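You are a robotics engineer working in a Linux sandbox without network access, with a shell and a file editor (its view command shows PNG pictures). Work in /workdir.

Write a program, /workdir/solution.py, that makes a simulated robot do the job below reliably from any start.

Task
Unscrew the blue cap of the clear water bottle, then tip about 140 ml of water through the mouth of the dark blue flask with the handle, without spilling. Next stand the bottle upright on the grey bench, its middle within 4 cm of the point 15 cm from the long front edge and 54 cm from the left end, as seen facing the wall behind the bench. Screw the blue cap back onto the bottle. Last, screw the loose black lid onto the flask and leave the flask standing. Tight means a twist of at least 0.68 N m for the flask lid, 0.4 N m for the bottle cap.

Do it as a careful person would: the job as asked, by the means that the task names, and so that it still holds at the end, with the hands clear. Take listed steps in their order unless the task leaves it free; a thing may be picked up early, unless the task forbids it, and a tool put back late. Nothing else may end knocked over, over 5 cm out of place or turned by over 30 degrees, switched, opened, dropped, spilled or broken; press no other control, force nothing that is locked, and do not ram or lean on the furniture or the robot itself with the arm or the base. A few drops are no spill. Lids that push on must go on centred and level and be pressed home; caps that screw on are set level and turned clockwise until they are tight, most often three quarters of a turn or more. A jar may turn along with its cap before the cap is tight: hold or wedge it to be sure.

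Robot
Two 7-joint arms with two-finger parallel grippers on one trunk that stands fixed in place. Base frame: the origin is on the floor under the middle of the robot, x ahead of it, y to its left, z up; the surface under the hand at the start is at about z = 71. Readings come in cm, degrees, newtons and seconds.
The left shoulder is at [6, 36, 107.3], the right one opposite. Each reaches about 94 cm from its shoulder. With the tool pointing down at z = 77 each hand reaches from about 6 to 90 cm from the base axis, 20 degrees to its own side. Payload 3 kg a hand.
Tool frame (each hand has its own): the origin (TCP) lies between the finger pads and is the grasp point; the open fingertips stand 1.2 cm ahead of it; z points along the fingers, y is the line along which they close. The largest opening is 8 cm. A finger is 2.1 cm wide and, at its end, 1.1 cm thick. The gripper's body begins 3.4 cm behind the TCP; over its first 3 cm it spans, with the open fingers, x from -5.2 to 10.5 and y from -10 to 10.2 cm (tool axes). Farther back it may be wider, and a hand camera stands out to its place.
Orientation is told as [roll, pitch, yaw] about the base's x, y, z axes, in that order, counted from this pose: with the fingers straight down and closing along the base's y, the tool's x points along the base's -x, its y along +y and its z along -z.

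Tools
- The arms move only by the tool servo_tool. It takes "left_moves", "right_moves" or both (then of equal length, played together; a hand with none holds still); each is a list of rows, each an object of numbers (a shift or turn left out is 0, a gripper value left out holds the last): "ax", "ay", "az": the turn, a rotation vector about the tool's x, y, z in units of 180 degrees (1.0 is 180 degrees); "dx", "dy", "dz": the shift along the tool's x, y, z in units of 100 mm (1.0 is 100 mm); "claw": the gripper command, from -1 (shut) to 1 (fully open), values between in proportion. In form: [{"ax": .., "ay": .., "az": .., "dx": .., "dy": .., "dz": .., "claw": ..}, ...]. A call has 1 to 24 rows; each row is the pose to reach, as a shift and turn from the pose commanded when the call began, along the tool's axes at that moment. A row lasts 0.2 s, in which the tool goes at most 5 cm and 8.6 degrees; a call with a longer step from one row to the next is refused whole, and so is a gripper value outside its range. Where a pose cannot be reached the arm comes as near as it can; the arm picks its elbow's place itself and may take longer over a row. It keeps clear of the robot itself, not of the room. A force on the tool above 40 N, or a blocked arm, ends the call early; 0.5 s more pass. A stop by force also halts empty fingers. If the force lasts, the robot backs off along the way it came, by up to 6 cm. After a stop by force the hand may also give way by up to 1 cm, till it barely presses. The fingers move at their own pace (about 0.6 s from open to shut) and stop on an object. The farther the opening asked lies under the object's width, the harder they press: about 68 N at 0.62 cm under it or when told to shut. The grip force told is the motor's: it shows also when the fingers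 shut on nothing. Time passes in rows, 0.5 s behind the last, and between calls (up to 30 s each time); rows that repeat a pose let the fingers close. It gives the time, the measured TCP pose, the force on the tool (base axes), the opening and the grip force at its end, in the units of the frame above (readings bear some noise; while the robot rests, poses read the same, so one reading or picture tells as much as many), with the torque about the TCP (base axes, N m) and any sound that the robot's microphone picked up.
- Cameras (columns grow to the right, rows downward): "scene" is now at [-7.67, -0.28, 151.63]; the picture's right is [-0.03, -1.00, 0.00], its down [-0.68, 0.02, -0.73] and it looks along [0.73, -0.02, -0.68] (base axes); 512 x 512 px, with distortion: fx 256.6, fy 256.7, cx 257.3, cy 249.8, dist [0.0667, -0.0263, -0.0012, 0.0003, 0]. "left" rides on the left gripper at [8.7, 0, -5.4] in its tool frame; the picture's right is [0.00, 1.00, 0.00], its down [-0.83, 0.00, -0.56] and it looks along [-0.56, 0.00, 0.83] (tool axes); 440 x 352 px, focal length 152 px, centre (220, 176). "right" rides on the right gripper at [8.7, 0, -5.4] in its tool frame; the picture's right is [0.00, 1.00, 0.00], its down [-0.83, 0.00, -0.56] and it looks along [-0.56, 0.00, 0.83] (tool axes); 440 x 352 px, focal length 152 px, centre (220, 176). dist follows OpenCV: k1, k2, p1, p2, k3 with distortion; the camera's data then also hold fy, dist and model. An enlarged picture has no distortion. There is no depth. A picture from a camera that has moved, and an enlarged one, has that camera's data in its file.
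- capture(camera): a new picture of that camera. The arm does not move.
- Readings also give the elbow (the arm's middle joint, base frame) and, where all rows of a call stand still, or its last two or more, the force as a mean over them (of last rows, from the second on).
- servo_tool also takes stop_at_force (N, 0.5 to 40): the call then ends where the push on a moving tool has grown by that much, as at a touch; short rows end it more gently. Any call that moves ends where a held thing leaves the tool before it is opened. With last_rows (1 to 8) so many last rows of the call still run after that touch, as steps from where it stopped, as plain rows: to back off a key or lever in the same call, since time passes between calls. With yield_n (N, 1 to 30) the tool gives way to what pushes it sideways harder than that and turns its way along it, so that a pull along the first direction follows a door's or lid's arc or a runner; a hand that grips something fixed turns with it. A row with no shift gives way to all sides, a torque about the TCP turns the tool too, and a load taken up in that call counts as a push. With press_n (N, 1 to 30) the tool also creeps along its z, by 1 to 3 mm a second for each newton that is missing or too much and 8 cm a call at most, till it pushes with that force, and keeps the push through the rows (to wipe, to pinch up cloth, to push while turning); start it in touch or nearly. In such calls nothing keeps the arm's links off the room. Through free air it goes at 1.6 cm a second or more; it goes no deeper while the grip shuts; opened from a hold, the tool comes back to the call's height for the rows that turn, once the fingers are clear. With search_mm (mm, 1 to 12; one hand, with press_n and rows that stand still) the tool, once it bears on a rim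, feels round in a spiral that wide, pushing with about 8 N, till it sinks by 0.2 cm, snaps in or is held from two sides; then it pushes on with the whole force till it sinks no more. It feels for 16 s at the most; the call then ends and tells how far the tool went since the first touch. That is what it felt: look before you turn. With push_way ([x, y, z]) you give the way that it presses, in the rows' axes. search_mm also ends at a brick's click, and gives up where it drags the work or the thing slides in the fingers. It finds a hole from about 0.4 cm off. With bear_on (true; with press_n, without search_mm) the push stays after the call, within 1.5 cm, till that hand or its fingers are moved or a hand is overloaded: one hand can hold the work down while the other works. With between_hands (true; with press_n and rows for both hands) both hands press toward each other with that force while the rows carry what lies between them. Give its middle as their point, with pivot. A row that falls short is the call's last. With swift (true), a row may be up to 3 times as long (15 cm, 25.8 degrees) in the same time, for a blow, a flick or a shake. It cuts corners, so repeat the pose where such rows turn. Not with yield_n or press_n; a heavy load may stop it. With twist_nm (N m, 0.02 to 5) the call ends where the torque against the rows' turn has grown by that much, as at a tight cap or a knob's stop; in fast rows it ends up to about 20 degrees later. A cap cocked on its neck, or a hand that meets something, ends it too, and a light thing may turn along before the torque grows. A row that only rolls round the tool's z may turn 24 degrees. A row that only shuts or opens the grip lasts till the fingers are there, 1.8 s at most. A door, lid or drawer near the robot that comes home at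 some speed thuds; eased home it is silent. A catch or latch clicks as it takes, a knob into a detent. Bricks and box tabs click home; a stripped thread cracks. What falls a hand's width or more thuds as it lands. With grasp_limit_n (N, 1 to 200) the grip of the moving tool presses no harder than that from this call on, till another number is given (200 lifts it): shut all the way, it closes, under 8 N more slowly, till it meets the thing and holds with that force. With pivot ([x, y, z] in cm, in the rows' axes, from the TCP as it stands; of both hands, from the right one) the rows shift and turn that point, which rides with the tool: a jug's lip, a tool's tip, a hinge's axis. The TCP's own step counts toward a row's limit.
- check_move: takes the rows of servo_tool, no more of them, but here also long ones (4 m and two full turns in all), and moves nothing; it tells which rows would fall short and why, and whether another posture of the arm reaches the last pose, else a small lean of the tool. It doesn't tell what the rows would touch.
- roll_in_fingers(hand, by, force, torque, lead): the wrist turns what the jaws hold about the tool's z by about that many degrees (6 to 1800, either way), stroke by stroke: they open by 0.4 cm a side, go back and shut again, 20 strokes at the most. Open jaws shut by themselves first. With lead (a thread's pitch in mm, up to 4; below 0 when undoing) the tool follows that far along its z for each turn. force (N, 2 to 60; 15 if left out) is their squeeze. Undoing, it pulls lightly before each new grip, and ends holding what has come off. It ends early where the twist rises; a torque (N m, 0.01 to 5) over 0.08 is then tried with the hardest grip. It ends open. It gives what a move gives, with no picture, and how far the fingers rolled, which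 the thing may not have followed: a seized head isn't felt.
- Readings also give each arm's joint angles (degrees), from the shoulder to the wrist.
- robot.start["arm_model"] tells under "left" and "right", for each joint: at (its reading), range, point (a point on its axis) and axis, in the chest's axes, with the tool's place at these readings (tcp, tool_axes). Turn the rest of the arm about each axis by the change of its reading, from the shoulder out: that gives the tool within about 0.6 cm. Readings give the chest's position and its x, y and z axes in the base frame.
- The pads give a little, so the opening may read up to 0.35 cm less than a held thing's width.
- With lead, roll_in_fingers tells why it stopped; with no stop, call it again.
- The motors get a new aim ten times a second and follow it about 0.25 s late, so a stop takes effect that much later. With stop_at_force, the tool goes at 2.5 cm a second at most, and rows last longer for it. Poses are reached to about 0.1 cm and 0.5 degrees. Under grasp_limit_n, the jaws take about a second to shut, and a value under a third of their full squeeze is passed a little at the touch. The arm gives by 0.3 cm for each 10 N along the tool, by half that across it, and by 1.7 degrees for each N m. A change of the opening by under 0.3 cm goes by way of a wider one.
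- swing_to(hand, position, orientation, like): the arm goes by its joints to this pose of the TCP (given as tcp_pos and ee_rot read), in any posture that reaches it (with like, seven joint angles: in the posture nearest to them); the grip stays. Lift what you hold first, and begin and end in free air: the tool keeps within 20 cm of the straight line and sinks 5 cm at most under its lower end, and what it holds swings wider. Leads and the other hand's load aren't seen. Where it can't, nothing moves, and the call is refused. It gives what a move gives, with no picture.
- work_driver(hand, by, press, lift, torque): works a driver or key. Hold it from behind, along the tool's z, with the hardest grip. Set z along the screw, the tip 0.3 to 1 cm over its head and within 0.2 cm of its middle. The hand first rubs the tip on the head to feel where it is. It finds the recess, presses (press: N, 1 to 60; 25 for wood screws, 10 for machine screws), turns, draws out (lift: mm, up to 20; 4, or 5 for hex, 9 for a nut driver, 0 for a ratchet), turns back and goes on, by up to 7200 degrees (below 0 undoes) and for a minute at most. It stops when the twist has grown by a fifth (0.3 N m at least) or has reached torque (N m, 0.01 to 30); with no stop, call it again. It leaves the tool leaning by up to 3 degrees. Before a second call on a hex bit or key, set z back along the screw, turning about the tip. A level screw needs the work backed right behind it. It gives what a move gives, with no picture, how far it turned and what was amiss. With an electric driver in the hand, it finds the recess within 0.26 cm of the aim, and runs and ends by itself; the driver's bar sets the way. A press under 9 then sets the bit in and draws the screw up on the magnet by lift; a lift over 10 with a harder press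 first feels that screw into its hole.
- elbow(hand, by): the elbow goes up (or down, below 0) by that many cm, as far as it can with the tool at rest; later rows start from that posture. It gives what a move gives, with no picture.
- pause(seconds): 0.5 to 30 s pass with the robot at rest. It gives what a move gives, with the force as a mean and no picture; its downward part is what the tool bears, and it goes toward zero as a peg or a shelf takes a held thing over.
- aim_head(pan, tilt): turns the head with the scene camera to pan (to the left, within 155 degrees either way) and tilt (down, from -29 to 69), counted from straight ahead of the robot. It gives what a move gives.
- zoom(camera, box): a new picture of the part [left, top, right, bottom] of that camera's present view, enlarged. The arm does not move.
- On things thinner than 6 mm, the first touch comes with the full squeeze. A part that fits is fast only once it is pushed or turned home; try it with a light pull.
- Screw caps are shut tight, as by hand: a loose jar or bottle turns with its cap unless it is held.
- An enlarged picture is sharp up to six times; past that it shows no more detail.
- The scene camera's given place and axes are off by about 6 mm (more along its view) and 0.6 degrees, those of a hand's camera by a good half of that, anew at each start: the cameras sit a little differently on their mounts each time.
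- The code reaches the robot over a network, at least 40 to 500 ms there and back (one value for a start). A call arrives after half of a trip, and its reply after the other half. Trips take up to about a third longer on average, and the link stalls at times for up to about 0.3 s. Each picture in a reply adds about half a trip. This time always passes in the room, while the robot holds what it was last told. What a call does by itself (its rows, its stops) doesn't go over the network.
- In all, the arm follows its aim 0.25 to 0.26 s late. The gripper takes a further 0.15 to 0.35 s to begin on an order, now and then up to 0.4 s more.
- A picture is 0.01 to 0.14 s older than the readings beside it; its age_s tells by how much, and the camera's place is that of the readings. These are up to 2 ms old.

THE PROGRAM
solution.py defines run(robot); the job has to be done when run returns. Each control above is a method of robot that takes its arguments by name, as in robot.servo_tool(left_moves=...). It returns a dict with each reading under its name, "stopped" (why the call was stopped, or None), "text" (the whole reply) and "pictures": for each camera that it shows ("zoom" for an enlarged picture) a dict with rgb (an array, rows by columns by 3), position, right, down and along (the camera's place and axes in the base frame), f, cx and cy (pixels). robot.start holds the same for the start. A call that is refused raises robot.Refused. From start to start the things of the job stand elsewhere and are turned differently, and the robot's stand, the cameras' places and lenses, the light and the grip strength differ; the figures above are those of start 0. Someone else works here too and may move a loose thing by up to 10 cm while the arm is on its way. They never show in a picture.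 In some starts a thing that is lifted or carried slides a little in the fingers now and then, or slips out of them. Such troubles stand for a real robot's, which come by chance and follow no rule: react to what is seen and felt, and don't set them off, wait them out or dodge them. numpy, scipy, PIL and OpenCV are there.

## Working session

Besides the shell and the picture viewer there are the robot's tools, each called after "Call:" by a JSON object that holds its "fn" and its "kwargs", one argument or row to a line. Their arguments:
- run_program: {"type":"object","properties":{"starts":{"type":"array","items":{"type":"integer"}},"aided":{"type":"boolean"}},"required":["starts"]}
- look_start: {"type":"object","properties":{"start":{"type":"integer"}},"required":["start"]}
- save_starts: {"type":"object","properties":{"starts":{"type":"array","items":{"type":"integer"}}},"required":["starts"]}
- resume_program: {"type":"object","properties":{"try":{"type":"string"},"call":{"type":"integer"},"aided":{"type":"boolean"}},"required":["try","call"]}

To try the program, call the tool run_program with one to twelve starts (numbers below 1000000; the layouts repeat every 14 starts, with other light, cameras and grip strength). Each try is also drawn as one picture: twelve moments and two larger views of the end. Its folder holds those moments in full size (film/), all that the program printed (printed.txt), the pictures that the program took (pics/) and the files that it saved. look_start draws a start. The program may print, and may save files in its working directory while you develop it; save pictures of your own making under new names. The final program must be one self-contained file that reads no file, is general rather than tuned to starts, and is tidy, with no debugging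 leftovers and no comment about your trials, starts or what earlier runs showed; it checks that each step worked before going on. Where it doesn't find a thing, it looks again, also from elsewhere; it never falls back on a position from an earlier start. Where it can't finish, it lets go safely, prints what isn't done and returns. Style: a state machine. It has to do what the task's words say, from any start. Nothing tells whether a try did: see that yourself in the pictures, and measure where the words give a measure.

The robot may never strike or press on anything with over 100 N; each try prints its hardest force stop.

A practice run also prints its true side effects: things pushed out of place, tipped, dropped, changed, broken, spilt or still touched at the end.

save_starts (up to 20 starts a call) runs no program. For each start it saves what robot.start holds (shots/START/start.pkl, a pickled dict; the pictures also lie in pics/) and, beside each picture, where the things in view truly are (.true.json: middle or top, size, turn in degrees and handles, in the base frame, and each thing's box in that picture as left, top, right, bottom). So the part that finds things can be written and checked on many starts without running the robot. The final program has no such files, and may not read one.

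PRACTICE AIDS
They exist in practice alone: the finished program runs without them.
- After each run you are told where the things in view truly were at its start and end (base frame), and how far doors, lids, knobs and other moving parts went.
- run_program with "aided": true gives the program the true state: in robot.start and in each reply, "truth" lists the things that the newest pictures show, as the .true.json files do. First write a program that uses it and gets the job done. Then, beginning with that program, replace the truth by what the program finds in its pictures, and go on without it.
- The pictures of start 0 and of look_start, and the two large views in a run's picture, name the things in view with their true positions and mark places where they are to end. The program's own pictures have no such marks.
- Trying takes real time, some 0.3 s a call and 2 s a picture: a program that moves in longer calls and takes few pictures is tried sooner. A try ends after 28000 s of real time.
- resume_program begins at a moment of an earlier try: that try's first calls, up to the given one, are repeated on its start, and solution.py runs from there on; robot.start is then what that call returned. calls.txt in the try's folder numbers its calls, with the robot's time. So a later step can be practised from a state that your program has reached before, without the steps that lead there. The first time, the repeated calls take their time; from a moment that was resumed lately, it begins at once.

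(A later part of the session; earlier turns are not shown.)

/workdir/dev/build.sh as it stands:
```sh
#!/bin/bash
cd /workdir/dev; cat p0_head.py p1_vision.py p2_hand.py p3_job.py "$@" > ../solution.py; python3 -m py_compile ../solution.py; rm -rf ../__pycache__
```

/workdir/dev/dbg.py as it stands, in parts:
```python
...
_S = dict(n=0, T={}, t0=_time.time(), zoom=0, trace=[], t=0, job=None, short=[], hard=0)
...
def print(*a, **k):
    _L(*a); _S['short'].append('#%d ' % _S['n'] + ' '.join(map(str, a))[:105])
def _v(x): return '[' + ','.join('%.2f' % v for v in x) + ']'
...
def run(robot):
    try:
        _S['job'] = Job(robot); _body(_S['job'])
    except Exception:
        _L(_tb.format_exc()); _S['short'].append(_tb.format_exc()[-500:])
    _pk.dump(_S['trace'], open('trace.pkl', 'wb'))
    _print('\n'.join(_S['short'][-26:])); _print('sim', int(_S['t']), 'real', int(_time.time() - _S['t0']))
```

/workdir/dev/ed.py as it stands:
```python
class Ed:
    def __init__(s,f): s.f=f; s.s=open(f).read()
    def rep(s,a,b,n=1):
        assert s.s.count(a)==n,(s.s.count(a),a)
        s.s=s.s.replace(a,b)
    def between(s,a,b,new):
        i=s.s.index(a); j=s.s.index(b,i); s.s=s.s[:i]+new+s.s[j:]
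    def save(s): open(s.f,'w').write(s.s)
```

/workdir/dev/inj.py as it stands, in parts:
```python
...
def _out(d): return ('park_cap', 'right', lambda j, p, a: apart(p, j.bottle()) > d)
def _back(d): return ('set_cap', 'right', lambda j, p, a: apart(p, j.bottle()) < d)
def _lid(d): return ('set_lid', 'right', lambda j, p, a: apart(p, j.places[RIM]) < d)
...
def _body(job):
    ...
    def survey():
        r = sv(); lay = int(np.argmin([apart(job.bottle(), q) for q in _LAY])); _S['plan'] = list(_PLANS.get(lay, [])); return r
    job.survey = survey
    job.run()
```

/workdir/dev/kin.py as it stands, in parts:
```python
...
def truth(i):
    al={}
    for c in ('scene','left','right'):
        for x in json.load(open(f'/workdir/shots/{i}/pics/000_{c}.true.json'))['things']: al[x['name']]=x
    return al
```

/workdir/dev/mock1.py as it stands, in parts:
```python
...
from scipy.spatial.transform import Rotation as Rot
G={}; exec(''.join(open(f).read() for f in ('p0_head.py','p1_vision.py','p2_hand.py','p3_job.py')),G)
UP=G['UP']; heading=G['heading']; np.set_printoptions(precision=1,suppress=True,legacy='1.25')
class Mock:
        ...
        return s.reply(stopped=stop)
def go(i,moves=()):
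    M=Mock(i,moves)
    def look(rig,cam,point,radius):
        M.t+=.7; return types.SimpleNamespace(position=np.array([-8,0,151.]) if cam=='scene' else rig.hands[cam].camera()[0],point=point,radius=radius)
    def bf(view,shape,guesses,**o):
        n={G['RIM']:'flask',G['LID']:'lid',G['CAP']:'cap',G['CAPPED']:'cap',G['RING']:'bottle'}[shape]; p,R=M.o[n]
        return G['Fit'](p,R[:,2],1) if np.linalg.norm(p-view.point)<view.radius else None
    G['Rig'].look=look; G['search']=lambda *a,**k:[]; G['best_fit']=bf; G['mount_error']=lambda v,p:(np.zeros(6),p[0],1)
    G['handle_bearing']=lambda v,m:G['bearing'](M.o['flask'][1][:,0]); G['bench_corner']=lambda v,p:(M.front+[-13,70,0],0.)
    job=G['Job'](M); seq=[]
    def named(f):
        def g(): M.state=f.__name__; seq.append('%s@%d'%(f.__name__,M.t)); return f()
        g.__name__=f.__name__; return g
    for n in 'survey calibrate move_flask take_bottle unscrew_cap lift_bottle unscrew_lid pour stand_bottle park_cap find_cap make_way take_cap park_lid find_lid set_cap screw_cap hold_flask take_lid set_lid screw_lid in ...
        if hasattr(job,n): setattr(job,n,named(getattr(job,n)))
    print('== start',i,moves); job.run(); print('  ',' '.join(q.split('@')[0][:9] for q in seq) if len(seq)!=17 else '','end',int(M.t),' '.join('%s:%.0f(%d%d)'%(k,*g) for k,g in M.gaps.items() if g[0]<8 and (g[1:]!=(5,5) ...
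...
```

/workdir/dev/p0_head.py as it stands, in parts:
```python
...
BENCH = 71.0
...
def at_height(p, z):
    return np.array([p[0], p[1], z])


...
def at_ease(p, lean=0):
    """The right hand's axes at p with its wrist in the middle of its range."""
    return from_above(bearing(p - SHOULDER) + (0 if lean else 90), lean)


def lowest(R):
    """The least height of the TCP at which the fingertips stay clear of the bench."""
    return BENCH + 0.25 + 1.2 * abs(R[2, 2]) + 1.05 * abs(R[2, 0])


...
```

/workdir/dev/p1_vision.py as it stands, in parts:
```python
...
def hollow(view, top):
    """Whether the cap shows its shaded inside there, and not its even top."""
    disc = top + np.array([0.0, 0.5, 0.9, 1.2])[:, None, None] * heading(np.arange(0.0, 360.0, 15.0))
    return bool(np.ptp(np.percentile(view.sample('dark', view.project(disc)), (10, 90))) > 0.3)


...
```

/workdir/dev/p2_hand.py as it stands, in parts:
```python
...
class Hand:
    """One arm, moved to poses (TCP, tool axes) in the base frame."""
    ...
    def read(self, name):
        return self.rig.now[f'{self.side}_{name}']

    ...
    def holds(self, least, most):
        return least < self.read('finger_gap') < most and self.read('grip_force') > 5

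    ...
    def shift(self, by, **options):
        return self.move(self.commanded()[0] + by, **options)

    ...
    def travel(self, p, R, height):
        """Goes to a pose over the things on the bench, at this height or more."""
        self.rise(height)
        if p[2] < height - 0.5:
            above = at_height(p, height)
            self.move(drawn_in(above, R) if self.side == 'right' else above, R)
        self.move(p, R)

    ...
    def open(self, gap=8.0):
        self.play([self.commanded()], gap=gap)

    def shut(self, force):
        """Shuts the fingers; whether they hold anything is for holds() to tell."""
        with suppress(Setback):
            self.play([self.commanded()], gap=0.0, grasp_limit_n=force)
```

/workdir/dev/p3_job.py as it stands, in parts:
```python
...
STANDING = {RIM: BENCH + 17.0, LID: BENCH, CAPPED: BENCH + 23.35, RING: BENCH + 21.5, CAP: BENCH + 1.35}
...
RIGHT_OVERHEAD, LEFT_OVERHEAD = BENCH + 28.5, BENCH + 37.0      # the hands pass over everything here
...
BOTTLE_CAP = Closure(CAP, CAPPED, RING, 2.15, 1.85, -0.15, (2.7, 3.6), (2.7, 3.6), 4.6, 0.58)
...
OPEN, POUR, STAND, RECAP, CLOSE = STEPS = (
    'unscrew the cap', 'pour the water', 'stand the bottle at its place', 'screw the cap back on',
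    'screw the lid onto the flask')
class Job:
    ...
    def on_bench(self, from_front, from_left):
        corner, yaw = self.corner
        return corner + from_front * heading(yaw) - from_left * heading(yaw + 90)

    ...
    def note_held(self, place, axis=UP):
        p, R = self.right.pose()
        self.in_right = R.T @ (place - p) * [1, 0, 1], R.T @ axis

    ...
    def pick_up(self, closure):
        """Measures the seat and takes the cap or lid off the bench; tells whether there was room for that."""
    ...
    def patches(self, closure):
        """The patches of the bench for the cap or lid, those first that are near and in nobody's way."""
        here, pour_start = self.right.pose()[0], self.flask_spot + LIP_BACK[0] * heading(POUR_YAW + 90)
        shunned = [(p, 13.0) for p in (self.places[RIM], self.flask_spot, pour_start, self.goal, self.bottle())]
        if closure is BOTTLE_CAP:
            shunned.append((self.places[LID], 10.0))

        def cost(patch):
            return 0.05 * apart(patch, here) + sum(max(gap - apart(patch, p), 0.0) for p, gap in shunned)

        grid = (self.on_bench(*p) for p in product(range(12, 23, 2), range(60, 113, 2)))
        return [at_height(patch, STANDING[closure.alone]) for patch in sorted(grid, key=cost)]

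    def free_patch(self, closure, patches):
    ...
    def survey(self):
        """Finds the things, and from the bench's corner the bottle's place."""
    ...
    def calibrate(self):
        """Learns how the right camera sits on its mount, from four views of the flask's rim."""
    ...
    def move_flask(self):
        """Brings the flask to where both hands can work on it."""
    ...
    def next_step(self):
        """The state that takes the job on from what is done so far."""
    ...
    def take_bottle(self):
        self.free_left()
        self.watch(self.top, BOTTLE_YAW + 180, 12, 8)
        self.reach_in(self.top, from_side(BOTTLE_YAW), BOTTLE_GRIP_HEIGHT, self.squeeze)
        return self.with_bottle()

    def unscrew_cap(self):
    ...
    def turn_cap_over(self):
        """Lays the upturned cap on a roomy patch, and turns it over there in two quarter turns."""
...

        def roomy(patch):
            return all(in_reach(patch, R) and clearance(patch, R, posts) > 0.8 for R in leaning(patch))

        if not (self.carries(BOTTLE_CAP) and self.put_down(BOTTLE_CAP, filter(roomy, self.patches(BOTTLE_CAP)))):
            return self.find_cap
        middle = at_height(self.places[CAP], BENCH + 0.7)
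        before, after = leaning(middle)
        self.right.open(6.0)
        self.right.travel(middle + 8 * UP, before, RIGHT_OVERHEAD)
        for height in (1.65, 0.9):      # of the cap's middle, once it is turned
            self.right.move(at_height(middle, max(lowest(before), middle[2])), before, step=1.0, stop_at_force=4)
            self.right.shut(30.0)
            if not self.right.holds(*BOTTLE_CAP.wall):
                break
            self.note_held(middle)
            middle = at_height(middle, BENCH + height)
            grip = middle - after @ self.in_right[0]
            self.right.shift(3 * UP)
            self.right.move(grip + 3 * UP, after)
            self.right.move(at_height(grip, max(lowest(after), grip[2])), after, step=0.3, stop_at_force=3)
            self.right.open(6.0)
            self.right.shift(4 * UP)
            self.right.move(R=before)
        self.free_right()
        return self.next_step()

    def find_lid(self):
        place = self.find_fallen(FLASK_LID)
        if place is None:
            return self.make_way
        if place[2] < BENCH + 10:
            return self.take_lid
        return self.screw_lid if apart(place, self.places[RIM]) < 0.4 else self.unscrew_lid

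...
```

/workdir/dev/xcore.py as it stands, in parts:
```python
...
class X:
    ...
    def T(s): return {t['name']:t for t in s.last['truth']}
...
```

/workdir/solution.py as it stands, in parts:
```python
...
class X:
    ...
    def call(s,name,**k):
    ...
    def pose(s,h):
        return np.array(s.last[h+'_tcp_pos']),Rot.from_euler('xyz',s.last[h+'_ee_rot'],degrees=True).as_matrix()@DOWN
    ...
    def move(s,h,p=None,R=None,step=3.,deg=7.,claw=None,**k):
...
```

```bash
cd /workdir/dev; sed -i 's/(10, 90))) > 0.3)/(10, 90))) > 0.7)/' p1_vision.py; cat > x5.py <<'E'
def _body(job):
    def tr():
        job.rig.call('capture', camera='right'); t = _S['T']['bottle cap']; return t['centre'], t['tilt']
    op = Hand.open
    def opn(self, gap=8.0):
        op(self, gap)
        if gap == 6.0: print('  open', _v(self.pose()[0]), *tr())
    job.survey(); job.calibrate(); job.move_flask(); job.take_bottle(); job.unscrew_cap()
    Hand.open = opn
    for k in range(4):
        job.turn_cap_over(); print('turned', *tr())
        if not job.pick_up(BOTTLE_CAP): break
        print('upturned', job.upturned, job.lean)
E
./build.sh dbg.py x5.py; sed -i "s/_S\['short'\]\[-26:\]/_S['short'][-30:]/" ../solution.py
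python3 - <<'E'
import re
s=open('/workdir/dev/mock1.py').read()
s=s.replace("    G['handle_bearing']=","    G['hollow']=lambda v,p:M.flips.pop() if M.flips else False\n    G['handle_bearing']=").replace("def go(i,moves=()):\n    M=Mock(i,moves)","def go(i,moves=(),flips=()):\n    M=Mock(i,moves); M.flips=list(flips)").replace("screw_lid inspect'","screw_lid inspect turn_cap_over'")
open('/workdir/dev/mock1.py','w').write(s)
E
for i in 2 5; do python3 -c "
import mock1; mock1.go($i,flips=[True])" | cut -c1-260 & done; wait
```

```text
== start 5 ()
   laid cap [  9.  -28.    1.3] yaw 10 lean 20
Poured about 136 ml.
   laid cap [  5.  -36.    1.3] yaw 32 lean 32
   laid cap [  5.  -36.6   1.3] yaw -267 lean 33
   laid cap [  5.  -35.8   1.3] yaw -267 lean 33
   MOCK ('short', 'right', 'take_cap') [ 78.4 -15.3 100.1] 0.6 0.2 [ 28.  65. -22.  29.   0. 101. -59.]
   MOCK ('hit', 'right', 'flask', 'take_cap') [ 76.   10.1 101. ] -4.7
Trying "take_cap" anew: the right hand fell short of its aim.
Trying "take_cap" anew: the right hand fell short of its aim.
Trying "take_cap" anew: the right hand fell short of its aim.
Trying "take_cap" anew: the right hand fell short of its aim.
Trying "take_cap" anew: the right hand fell short of its aim.
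Giving up: the step "take_cap" keeps failing.
Not done: screw the cap back on; screw the lid onto the flask.
   survey calibrate move_flas take_bott unscrew_c park_cap lift_bott pour stand_bot take_cap turn_cap_ take_cap take_cap take_cap take_cap take_cap end 457 take_cap:5(53)
== start 2 ()
   laid cap [  9.  -12.    1.3] yaw -244 lean 0
Poured about 135 ml.
   laid cap [  9.  -34.    1.3] yaw -264 lean 0
   laid cap [  9.1 -34.6   1.3] yaw -264 lean 33
   laid cap [  9.  -33.8   1.3] yaw -264 lean 33
All steps are done.
   survey calibrate move_flas take_bott unscrew_c park_cap lift_bott pour stand_bot take_cap turn_cap_ take_cap set_cap screw_cap hold_flas take_lid set_lid screw_lid inspect end 604 unscrew_cap:6(25) set_lid:7(45) screw_lid:3(45)
```

```bash
cd /workdir/dev; python3 - <<'E'
from ed import Ed
e=Ed('p3_job.py')
e.rep('''        grid = (self.on_bench(*p) for p in product(range(12, 23, 2), range(60, 113, 2)))
        return [at_height(patch, STANDING[closure.alone]) for patch in sorted(grid, key=cost)]
''','''        grid = [*product(range(12, 23, 2), range(60, 91, 2)), *product(range(10, 17, 2), range(92, 115, 2))]
        return sorted((at_height(self.on_bench(*p), STANDING[closure.alone]) for p in grid), key=cost)
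''')
e.between("        self.right.open(6.0)\n        self.right.travel(middle","    def find_lid(",'''        self.right.open(6.0)
        self.right.travel(middle + 8 * UP, at_ease(middle), RIGHT_OVERHEAD)
        for height in (1.65, 0.9):      # of the cap's middle, once it is turned
            self.right.move(middle + 5 * UP, before)
            self.right.move(at_height(middle, max(lowest(before), middle[2])), before, step=1.0, stop_at_force=4)
            self.right.shut(30.0)
            if not self.right.holds(*BOTTLE_CAP.wall):
                break
            self.note_held(middle)
            middle = at_height(middle, BENCH + height)
            grip = middle - after @ self.in_right[0]
            self.right.shift(3 * UP)
            self.right.move(grip + 3 * UP, after)
            self.right.move(at_height(grip, max(lowest(after), grip[2])), after, step=0.3, stop_at_force=3)
            self.right.open(6.0)
            self.right.shift(4 * UP)
        self.right.open()
        self.right.move(middle + 8 * UP, at_ease(middle))
        return self.next_step()

''')
e.save()
E
./build.sh dbg.py x5.py; sed -i "s/_S\['short'\]\[-26:\]/_S['short'][-30:]/" ../solution.py
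for i in 0 5; do python3 -c "
import mock1; mock1.go($i,flips=[True])" | cut -c1-260 & done; wait
```

```text
== start 0 ()
   laid cap [  7.  -12.    1.3] yaw -270 lean 20
Poured about 135 ml.
   laid cap [  3.  -36.    1.3] yaw 40 lean 20
   laid cap [  3.  -36.7   1.3] yaw 89 lean 33
   laid cap [  3.  -35.8   1.3] yaw 89 lean 33
All steps are done.
   survey calibrate move_flas take_bott unscrew_c park_cap lift_bott pour stand_bot take_cap turn_cap_ take_cap set_cap screw_cap hold_flas take_lid set_lid screw_lid inspect end 623 set_lid:7(45) screw_lid:3(45)
== start 5 ()
   laid cap [ -3.  -32.    1.3] yaw 40 lean 20
Poured about 136 ml.
   laid cap [ -3.  -38.    1.3] yaw 2 lean 32
   laid cap [ -3.  -38.6   1.3] yaw -268 lean 33
   laid cap [ -3.  -37.8   1.3] yaw -268 lean 33
All steps are done.
   survey calibrate move_flas take_bott unscrew_c park_cap lift_bott pour stand_bot take_cap turn_cap_ take_cap set_cap screw_cap hold_flas take_lid set_lid screw_lid inspect end 664 screw_cap:7(25) set_lid:7(45) screw_lid:3(45)
```

Call:
{"fn": "run_program", "kwargs": {
  "starts": [2,5,0],
  "aided": true
}}

```text
start 2: the program ran to its end; ended at 431 s after 246 calls; force stops 0; side effects: water bottle is still touched; water bottle/cap is still touched; picture: runs/019_start2/film.png
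truly, at the start (base frame, cm): water bottle middle [51.4, 18.8, 82.5], turned 151.0 degrees; flask middle [49.7, 0.2, 79.5], turned 164.0 degrees; bench front top [55.0, 4.0, 71.0], turned -90.0 degrees; bottle cap middle [51.4, 18.8, 93.6], turned 151.0 degrees
truly, at the end (base frame, cm): water bottle middle [51.5, 18.8, 82.5], turned 155.0 degrees; flask middle [48.3, -2.9, 79.5], turned -93.0 degrees; bench front top [55.0, 4.0, 71.0], turned -90.0 degrees; bottle cap middle [58.0, -32.6, 71.7], turned 138.0 degrees; black marker pen middle [69.8, -33.9, 71.9], turned 180.0 degrees; marker cap middle [70.0, -28.9, 72.0], turned 179.0 degrees; flask lid middle [54.0, -17.9, 72.8], turned -90.0 degrees; order card middle [80.0, -41.5, 71.0], turned -2.0 degrees; top cabinet drawer middle [66.3, -36.0, 50.3], slid to 0.0 (shut 0.0, open 45.5); mobile phone middle [75.3, 20.0, 71.5], turned -20.0 degrees; kitchen scale middle [82.0, -56.0, 71.9], turned -90.0 degrees; left front corner flap middle [85.0, 18.2, 74.2], turned to 3.6 degrees (shut 0.0, open 90.0); card offcut middle [92.0, -43.0, 71.0], turned -70.0 degrees; front wall middle [85.0, 8.2, 74.0], turned to 0.0 degrees (shut 0.0, open 90.0); middle cabinet drawer middle [65.9, -36.0, 34.8], slid to 0.0 (shut 0.0, open 45.5); right front corner flap middle [85.2, -1.8, 74.0], turned to 0.0 degrees (shut 0.0, open 90.0)
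truly, parts that move: right front corner flap turns from 0 (shut) to 90 (open) degrees: 0 at the start, 0 to 0 on the way, 0 at the end; front wall turns from 0 (shut) to 90 (open) degrees: 0 at the start, 0 to 0 on the way, 0 at the end; left front corner flap turns from 0 (shut) to 90 (open) degrees: 3.6 at the start, 3.6 to 3.6 on the way, 3.6 at the end; right front corner flap tab turns from 0 (shut) to 60 (open) degrees: 0.1 at the start, 0.1 to 0.1 on the way, 0.1 at the end; right front corner flap turns from 0 (shut) to 90 (open) degrees: 0 at the start, 0 to 0 on the way, 0 at the end; right front corner flap turns from 0 (shut) to 90 (open) degrees: 0 at the start, 0 to 0 on the way, 0 at the end; front wall turns from 0 (shut) to 90 (open) degrees: 0 at the start, 0 to 0 on the way, 0 at the end; front wall turns from 0 (shut) to 90 (open) degrees: 0 at the start, 0 to 0 on the way, 0 at the end
#75   open [57.96,-31.89,82.42] [58.2, -32.0, 71.7] 0
#86   open [58.19,-33.06,72.86] [58.0, -32.1, 72.6] 90
#95   open [58.25,-32.23,72.76] [58.2, -32.0, 71.7] 180
#99 turned [58.2, -32.0, 71.7] 180
#111 upturned True 0
#120   open [58.03,-31.81,82.46] [58.0, -31.9, 71.7] 180
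#131   open [58.14,-33.15,72.79] [58.4, -32.2, 72.6] 90
#140   open [58.02,-32.01,72.86] [58.1, -32.2, 71.7] 0
#144 turned [58.1, -32.2, 71.7] 0
#156 upturned False 0
#165   open [57.89,-31.89,82.70] [57.8, -31.9, 71.7] 0
#176   open [57.94,-32.83,72.92] [58.6, -32.0, 72.6] 90
#185   open [57.84,-32.09,72.80] [57.8, -31.7, 71.7] 180
#189 turned [57.8, -31.7, 71.7] 180
#201 upturned True 0
#210   open [58.09,-31.67,82.48] [58.0, -31.7, 71.7] 180
#221   open [58.21,-32.80,72.79] [57.1, -32.1, 72.6] 90
#230   open [58.01,-31.89,72.93] [57.9, -32.6, 71.7] 0
#234 turned [57.9, -32.6, 71.7] 0
#246 upturned False 0
sim 430 real 812

start 5: the program ran to its end; ended at 238 s after 140 calls; force stops 0; side effects: water bottle is still touched; picture: runs/019_start5/film.png
truly, at the start (base frame, cm): water bottle middle [66.4, 20.5, 82.5], turned -18.0 degrees; flask middle [77.6, 0.7, 79.5], turned -105.0 degrees; bench front top [75.0, 4.0, 71.0], turned -90.0 degrees; bottle cap middle [66.4, 20.5, 93.6], turned -18.0 degrees
truly, at the end (base frame, cm): water bottle middle [66.3, 20.5, 82.5], turned -19.0 degrees; flask middle [69.0, -2.8, 79.5], turned -95.0 degrees; bench front top [75.0, 4.0, 71.0], turned -90.0 degrees; bottle cap middle [72.4, -29.7, 71.7], turned 40.0 degrees; flask lid middle [74.0, -17.9, 72.8], turned -90.0 degrees; black marker pen middle [89.8, -33.9, 71.9], turned 180.0 degrees; marker cap middle [90.0, -28.9, 72.0], turned 179.0 degrees; order card middle [100.0, -41.5, 71.0], turned -2.0 degrees; top cabinet drawer middle [86.3, -36.0, 50.3], slid to 0.0 (shut 0.0, open 45.5); mobile phone middle [95.3, 20.0, 71.5], turned -20.0 degrees; kitchen scale middle [102.0, -56.0, 71.9], turned -90.0 degrees; left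 front corner flap middle [105.0, 18.2, 74.2], turned to 3.6 degrees (shut 0.0, open 90.0); card offcut middle [112.0, -43.0, 71.0], turned -70.0 degrees; front wall middle [105.0, 8.2, 74.0], turned to 0.0 degrees (shut 0.0, open 90.0); middle cabinet drawer middle [85.9, -36.0, 34.8], slid to 0.0 (shut 0.0, open 45.5)
truly, parts that move: right front corner flap turns from 0 (shut) to 90 (open) degrees: 0 at the start, 0 to 0 on the way, 0 at the end; right front corner flap turns from 0 (shut) to 90 (open) degrees: 0 at the start, 0 to 0 on the way, 0 at the end; front wall turns from 0 (shut) to 90 (open) degrees: 0 at the start, 0 to 0 on the way, 0 at the end; right front corner flap tab turns from 0 (shut) to 60 (open) degrees: 0.1 at the start, 0.1 to 0.1 on the way, 0.1 at the end; front wall turns from 0 (shut) to 90 (open) degrees: 0 at the start, 0 to 0 on the way, 0 at the end; front wall turns from 0 (shut) to 90 (open) degrees: 0 at the start, 0 to 0 on the way, 0 at the end; left front corner flap tab turns from 0 (shut) to 60 (open) degrees: -0 at the start, -0 to -0 on the way, -0 at the end; left front corner flap turns from 0 (shut) to 90 (open) degrees: 3.6 at the start, 3.6 to 3.6 on the way, 3.6 at the end
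#87   open [72.62,-33.88,82.68] [72.5, -33.6, 71.7] 0
#98   open [72.59,-34.65,72.62] [72.4, -33.7, 72.6] 90
#107   open [72.46,-33.92,72.84] [72.4, -33.6, 71.7] 180
#111 turned [72.4, -33.6, 71.7] 180
#123 upturned True 32
#132   open [72.40,-33.86,83.08] [72.4, -33.9, 71.7] 180
_cap_over
    self.right.move(grip + 3 * UP, after)
    ~~~~~~~~~~~~~~~^^^^^^^^^^^^^^^^^^^^^^
  File "solution.py", line 495, in move
    stopped = self.play([(p0 + (p - p0) * s, rot(UP, spin * s) @ Rotation.from_rotvec(rest * s).as_matrix() @ R0)
                         for s in eased(steps)], **options)
  File "solution.py", line 478, in play
    raise Setback(stopped)
<run_path>.Setback: stopped in row 13 (right hand): the held thing left the tool; the commanded pose is now the measured one

sim 237 real 444

start 0: the program ran to its end; ended at 424 s after 258 calls; force stops 0; side effects: water bottle is still touched; water bottle/cap is still touched; picture: runs/019_start0/film.png
truly, at the start (base frame, cm): water bottle middle [65.5, 16.9, 82.5], turned 157.0 degrees; flask middle [52.1, 3.5, 79.5], turned 13.0 degrees; bench front top [60.0, -1.0, 71.0], turned -90.0 degrees; bottle cap middle [65.5, 16.9, 93.6], turned 157.0 degrees; flask lid middle [59.0, -22.9, 72.8], turned -90.0 degrees
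truly, at the end (base frame, cm): water bottle middle [65.6, 16.9, 82.5], turned 156.0 degrees; flask middle [54.7, -7.2, 79.5], turned -34.0 degrees; bench front top [60.0, -1.0, 71.0], turned -90.0 degrees; bottle cap middle [62.8, -37.0, 71.7], turned 90.0 degrees; black marker pen middle [74.8, -38.9, 71.9], turned 180.0 degrees; marker cap middle [75.0, -33.9, 72.0], turned 179.0 degrees; flask lid middle [59.0, -22.9, 72.8], turned -90.0 degrees; mobile phone middle [80.3, 15.0, 71.5], turned -20.0 degrees; top cabinet drawer middle [71.3, -41.0, 50.3], slid to 0.0 (shut 0.0, open 45.5); order card middle [85.0, -46.5, 71.0], turned -2.0 degrees; left front corner flap middle [90.0, 13.2, 74.2], turned to 3.6 degrees (shut 0.0, open 90.0); front wall middle [90.0, 3.2, 74.0], turned to 0.0 degrees (shut 0.0, open 90.0); kitchen scale middle [87.0, -61.0, 71.9], turned -90.0 degrees; left side wall middle [98.8, 13.2, 74.1], turned to 2.5 degrees (shut 0.0, open 90.0); right front corner flap middle [90.2, -6.8, 74.0], turned to 0.0 degrees (shut 0.0, open 90.0); card offcut middle [97.0, -48.0, 71.0], turned -70.0 degrees
truly, parts that move: front wall turns from 0 (shut) to 90 (open) degrees: 0 at the start, 0 to 0 on the way, 0 at the end; left front corner flap turns from 0 (shut) to 90 (open) degrees: 3.6 at the start, 3.6 to 3.6 on the way, 3.6 at the end; right front corner flap turns from 0 (shut) to 90 (open) degrees: 0 at the start, 0 to 0 on the way, 0 at the end; left front corner flap turns from 0 (shut) to 90 (open) degrees: 3.6 at the start, 3.6 to 3.6 on the way, 3.6 at the end; left front corner flap turns from 0 (shut) to 90 (open) degrees: 1.1 at the start, 1.1 to 1.1 on the way, 1.1 at the end; left side wall turns from 0 (shut) to 90 (open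) degrees: 2.2 at the start, 2.2 to 2.2 on the way, 2.2 at the end; front wall turns from 0 (shut) to 90 (open) degrees: 0 at the start, 0 to 0 on the way, 0 at the end; left front corner flap turns from 0 (shut) to 90 (open) degrees: 178.2 at the start, 178.2 to 178.2 on the way, 178.2 at the end
#87   open [62.54,-37.00,82.71] [62.5, -37.0, 71.7] 0
#98   open [62.59,-38.02,72.80] [62.8, -37.1, 72.6] 90
#107   open [62.60,-37.02,72.84] [62.3, -36.5, 71.7] 180
#111 turned [62.3, -36.5, 71.7] 180
#123 upturned True 0
#132   open [62.62,-37.08,82.78] [62.6, -37.0, 71.7] 180
#143   open [62.59,-38.05,72.83] [63.3, -37.2, 72.6] 90
#152   open [62.56,-37.08,72.77] [62.7, -36.5, 71.7] 0
#156 turned [62.7, -36.5, 71.7] 0
#168 upturned False 0
#177   open [62.57,-37.10,82.56] [62.6, -37.0, 71.7] 0
#188   open [62.67,-38.10,73.02] [61.3, -37.1, 72.6] 90
#197   open [62.61,-36.93,72.87] [62.7, -36.5, 71.7] 180
#201 turned [62.7, -36.5, 71.7] 180
#213 upturned True 0
#222   open [62.59,-37.05,82.63] [62.7, -37.1, 71.7] 180
#233   open [62.79,-38.19,72.90] [61.9, -37.2, 72.6] 90
#242   open [62.71,-37.22,72.81] [62.9, -37.0, 71.7] 0
#246 turned [62.9, -37.0, 71.7] 0
#258 upturned False 0
sim 423 real 806
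```

```bash
cd /workdir/dev; sed -i 's/self.right.open(6.0)/self.right.open(7.0)/' p3_job.py; cat > sweep.py <<'E'
import sys,io,contextlib,numpy as np
from multiprocessing import Pool
def one(seed):
    import mock1,kin
    r=np.random.default_rng(seed); i=int(r.integers(14)); T=kin.truth(i); f=np.array(T['bench front']['top'])[:2]; b=np.array(T['water bottle']['centre'])[:2]-f
    kind=seed%3; F=np.array([-6.5,-5]); L=np.array([-1,-21.9]); goal=np.array([2.,16]); park=np.array([7.,-14])
    while True:
        a,z=((b,park),(goal,park),(F,L))[kind]; p=a+(z-a)*r.uniform(0,1)+r.normal(0,4,2)
        if p[0]>-11 and np.linalg.norm(p-F)>(7.5 if kind==2 else 5.6) and (kind==2 or (np.linalg.norm(p-L)>5.3 and np.linalg.norm(p-a)>5.5)): break
    mv=(('park_cap','cap',tuple((p-b).round(1)),97),('set_cap','cap',tuple((p-goal).round(1)),80),('set_lid','lid',tuple((p-F).round(1)),80))[kind]
    o=io.StringIO()
    with contextlib.redirect_stdout(o):
        try: mock1.go(i,[mv],[True,False] if False else [])
        except Exception as e:
            import traceback; print(traceback.format_exc()[-400:])
    L=o.getvalue().split('\n'); seq=L[-2].split(' end')[0].split()
    bad=[l.strip()[:110] for l in L[1:-2] if not any(k in l for k in('laid','Poured','All steps','has left the hand','left the tool',"'left', 'inspect'","Not done"))]
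    bad=list(dict.fromkeys(bad))
    return '%d L%d front%s %s@%s n%d w%d %s'%(seed,i,f.astype(int),mv[0],p.round(0),len(seq),seq.count('make_way'),' | '.join(bad))
if __name__=='__main__':
    S=[int(a) for a in sys.argv[2:]] if sys.argv[1]=='s' else range(int(sys.argv[1]),int(sys.argv[2]))
    with Pool(2,maxtasksperchild=1) as P:
        for l in P.imap(one,S): print(l,flush=True)
E
export OMP_NUM_THREADS=1 OPENBLAS_NUM_THREADS=1; time python3 sweep.py 0 48
```

```text
0 L11 front[55  4] park_cap@[-0.  7.] n26 w1 
1 L6 front[55  4] set_cap@[  8. -18.] n22 w0 
2 L11 front[55  4] set_lid@[ -7. -20.] n22 w0 
3 L11 front[55  4] park_cap@[-2.  6.] n26 w1 
4 L10 front[60  4] set_cap@[11.  3.] n29 w1 
5 L9 front[55  9] set_lid@[ -3. -17.] n22 w0 
6 L6 front[55  4] park_cap@[-4.  5.] n26 w1 
7 L13 front[60  4] set_cap@[  5. -14.] n22 w0 
8 L10 front[60  4] set_lid@[ -7. -23.] n22 w0 
9 L5 front[75  4] park_cap@[-11.  10.] n19 w0 
10 L10 front[60  4] set_cap@[-0. 11.] n27 w2 Trying "make_way" anew: the cap was not where it had been.
11 L1 front[60 -1] set_lid@[  1. -15.] n22 w0 
12 L8 front[60  9] park_cap@[  9. -10.] n23 w2 Trying "make_way" anew: the cap was not where it had been.
13 L12 front[55  4] set_cap@[10. -9.] n22 w0 
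14 L2 front[55  4] set_lid@[-11. -23.] n22 w0 
15 L13 front[60  4] park_cap@[ -1. -12.] n25 w2 Trying "make_way" anew: the cap was not where it had been.
16 L7 front[75  4] set_cap@[8. 7.] n16 w2 Trying "make_way" anew: the cap was not where it had been. | Giving up: the cap is out of reach.
17 L10 front[60  4] set_lid@[ -8. -13.] n22 w0 
18 L12 front[55  4] park_cap@[  8. -10.] n25 w2 Trying "make_way" anew: the cap was not where it had been.
19 L8 front[60  9] set_cap@[  8. -14.] n22 w0 
20 L12 front[55  4] set_lid@[  2. -12.] n29 w1 
21 L4 front[50  9] park_cap@[-3.  4.] n26 w1 
22 L10 front[60  4] set_cap@[-2.  8.] n29 w2 Trying "make_way" anew: the cap was not where it had been.
23 L0 front[60 -1] set_lid@[ -3. -25.] n22 w0 
24 L5 front[75  4] park_cap@[-7.  3.] n26 w1 
25 L7 front[75  4] set_cap@[-0.  7.] n29 w2 Trying "make_way" anew: the cap was not where it had been.
26 L12 front[55  4] set_lid@[ -4. -19.] n22 w0 
27 L0 front[60 -1] park_cap@[10.  4.] n26 w1 
28 L9 front[55  9] set_cap@[  6. -13.] n29 w1 
29 L13 front[60  4] set_lid@[ -4. -14.] n22 w0 
30 L1 front[60 -1] park_cap@[-4.  3.] n26 w1 
31 L7 front[75  4] set_cap@[ 5. 10.] n16 w2 Trying "make_way" anew: the cap was not where it had been. | Giving up: the cap is out of reach.
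32 L12 front[55  4] set_lid@[ -3. -12.] n22 w0 
33 L12 front[55  4] park_cap@[ 6. -1.] n25 w2 Trying "make_way" anew: the cap was not where it had been.
34 L0 front[60 -1] set_cap@[17. -8.] n22 w0 
35 L1 front[60 -1] set_lid@[  1. -10.] n29 w1 
36 L5 front[75  4] park_cap@[-3.  3.] n26 w1 
37 L2 front[55  4] set_cap@[ 0. -1.] n25 w1 MOCK ('short', 'right', 'stand_bottle') [ 57.9   7.4 104.1] 1.6 1.3 [ 163.  -55. -100.   89.  -52.   79.  -33. | Trying "stand_bottle" anew: the right hand fell short of its aim. | MOCK ('short', 'right', 'take_bottle') [ 67.4  -0.2 104.5] 1.2 1.0 [163. -67. -93.  74. -67.  94. -37.] | Trying "take_bottle" anew: the right hand fell short of its aim. | Giving up: the step "take_bottle" keeps failing.
38 L3 front[55  4] set_lid@[  2. -19.] n22 w0 
39 L13 front[60  4] park_cap@[ 1. -3.] n25 w2 Trying "make_way" anew: the cap was not where it had been.
40 L7 front[75  4] set_cap@[ 2. -2.] n29 w2 Trying "make_way" anew: the cap was not where it had been.
41 L9 front[55  9] set_lid@[ -2. -16.] n22 w0 
42 L1 front[60 -1] park_cap@[3. 7.] n26 w1 
43 L7 front[75  4] set_cap@[ 9. -2.] n16 w2 Trying "make_way" anew: the cap was not where it had been. | Giving up: the cap is out of reach.
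44 L9 front[55  9] set_lid@[ -3. -13.] n22 w0 
45 L12 front[55  4] park_cap@[4. 4.] n26 w1 
46 L7 front[75  4] set_cap@[  1. -12.] n29 w2 Trying "make_way" anew: the cap was not where it had been.
47 L1 front[60 -1] set_lid@[-10. -25.] n22 w0 
real	7m6.935s
user	13m58.251s
sys	0m5.020s
```

```bash
cd /workdir/dev; python3 - <<'E'
from ed import Ed
e=Ed('inj.py')
e.rep("_S['plan'] = list(_PLANS.get(lay, [])); return r","""_S['plan'] = list(_PLANS.get(lay, []))
        if 'skip' in _S['plan']:
            _S['plan'].remove('skip'); job.done |= {OPEN, POUR, STAND, RECAP}; job.poured = 140
        return r""")
e.save()
E
cat > plan2.py <<'E'
_PLANS = {0: [_lift, _back(12)], 1: ['skip', _lidup, _lid(0.5)], 2: [_out(5), _back(0.5)], 3: ['skip', _lid(9), _lid(2.5)],
          4: ['skip', _lid(5), _lid(0.5)], 5: ['skip', _lid(7), _lid(1.3)], 6: [_b1, _back(2.5)], 7: [_out(10), _lid(0.3)],
          8: [_out(14), _b2], 9: ['skip', _lid(3.5), _lid(12)], 10: [_out(3.5), _back(7)], 11: ['skip', _lid(1), _lid(2)]}
E
./build.sh dbg.py inj.py plan2.py; sed -i "s/_S\['short'\]\[-26:\]/_S['short'][-16:]/" ../solution.py
```

```text
(no output)
```

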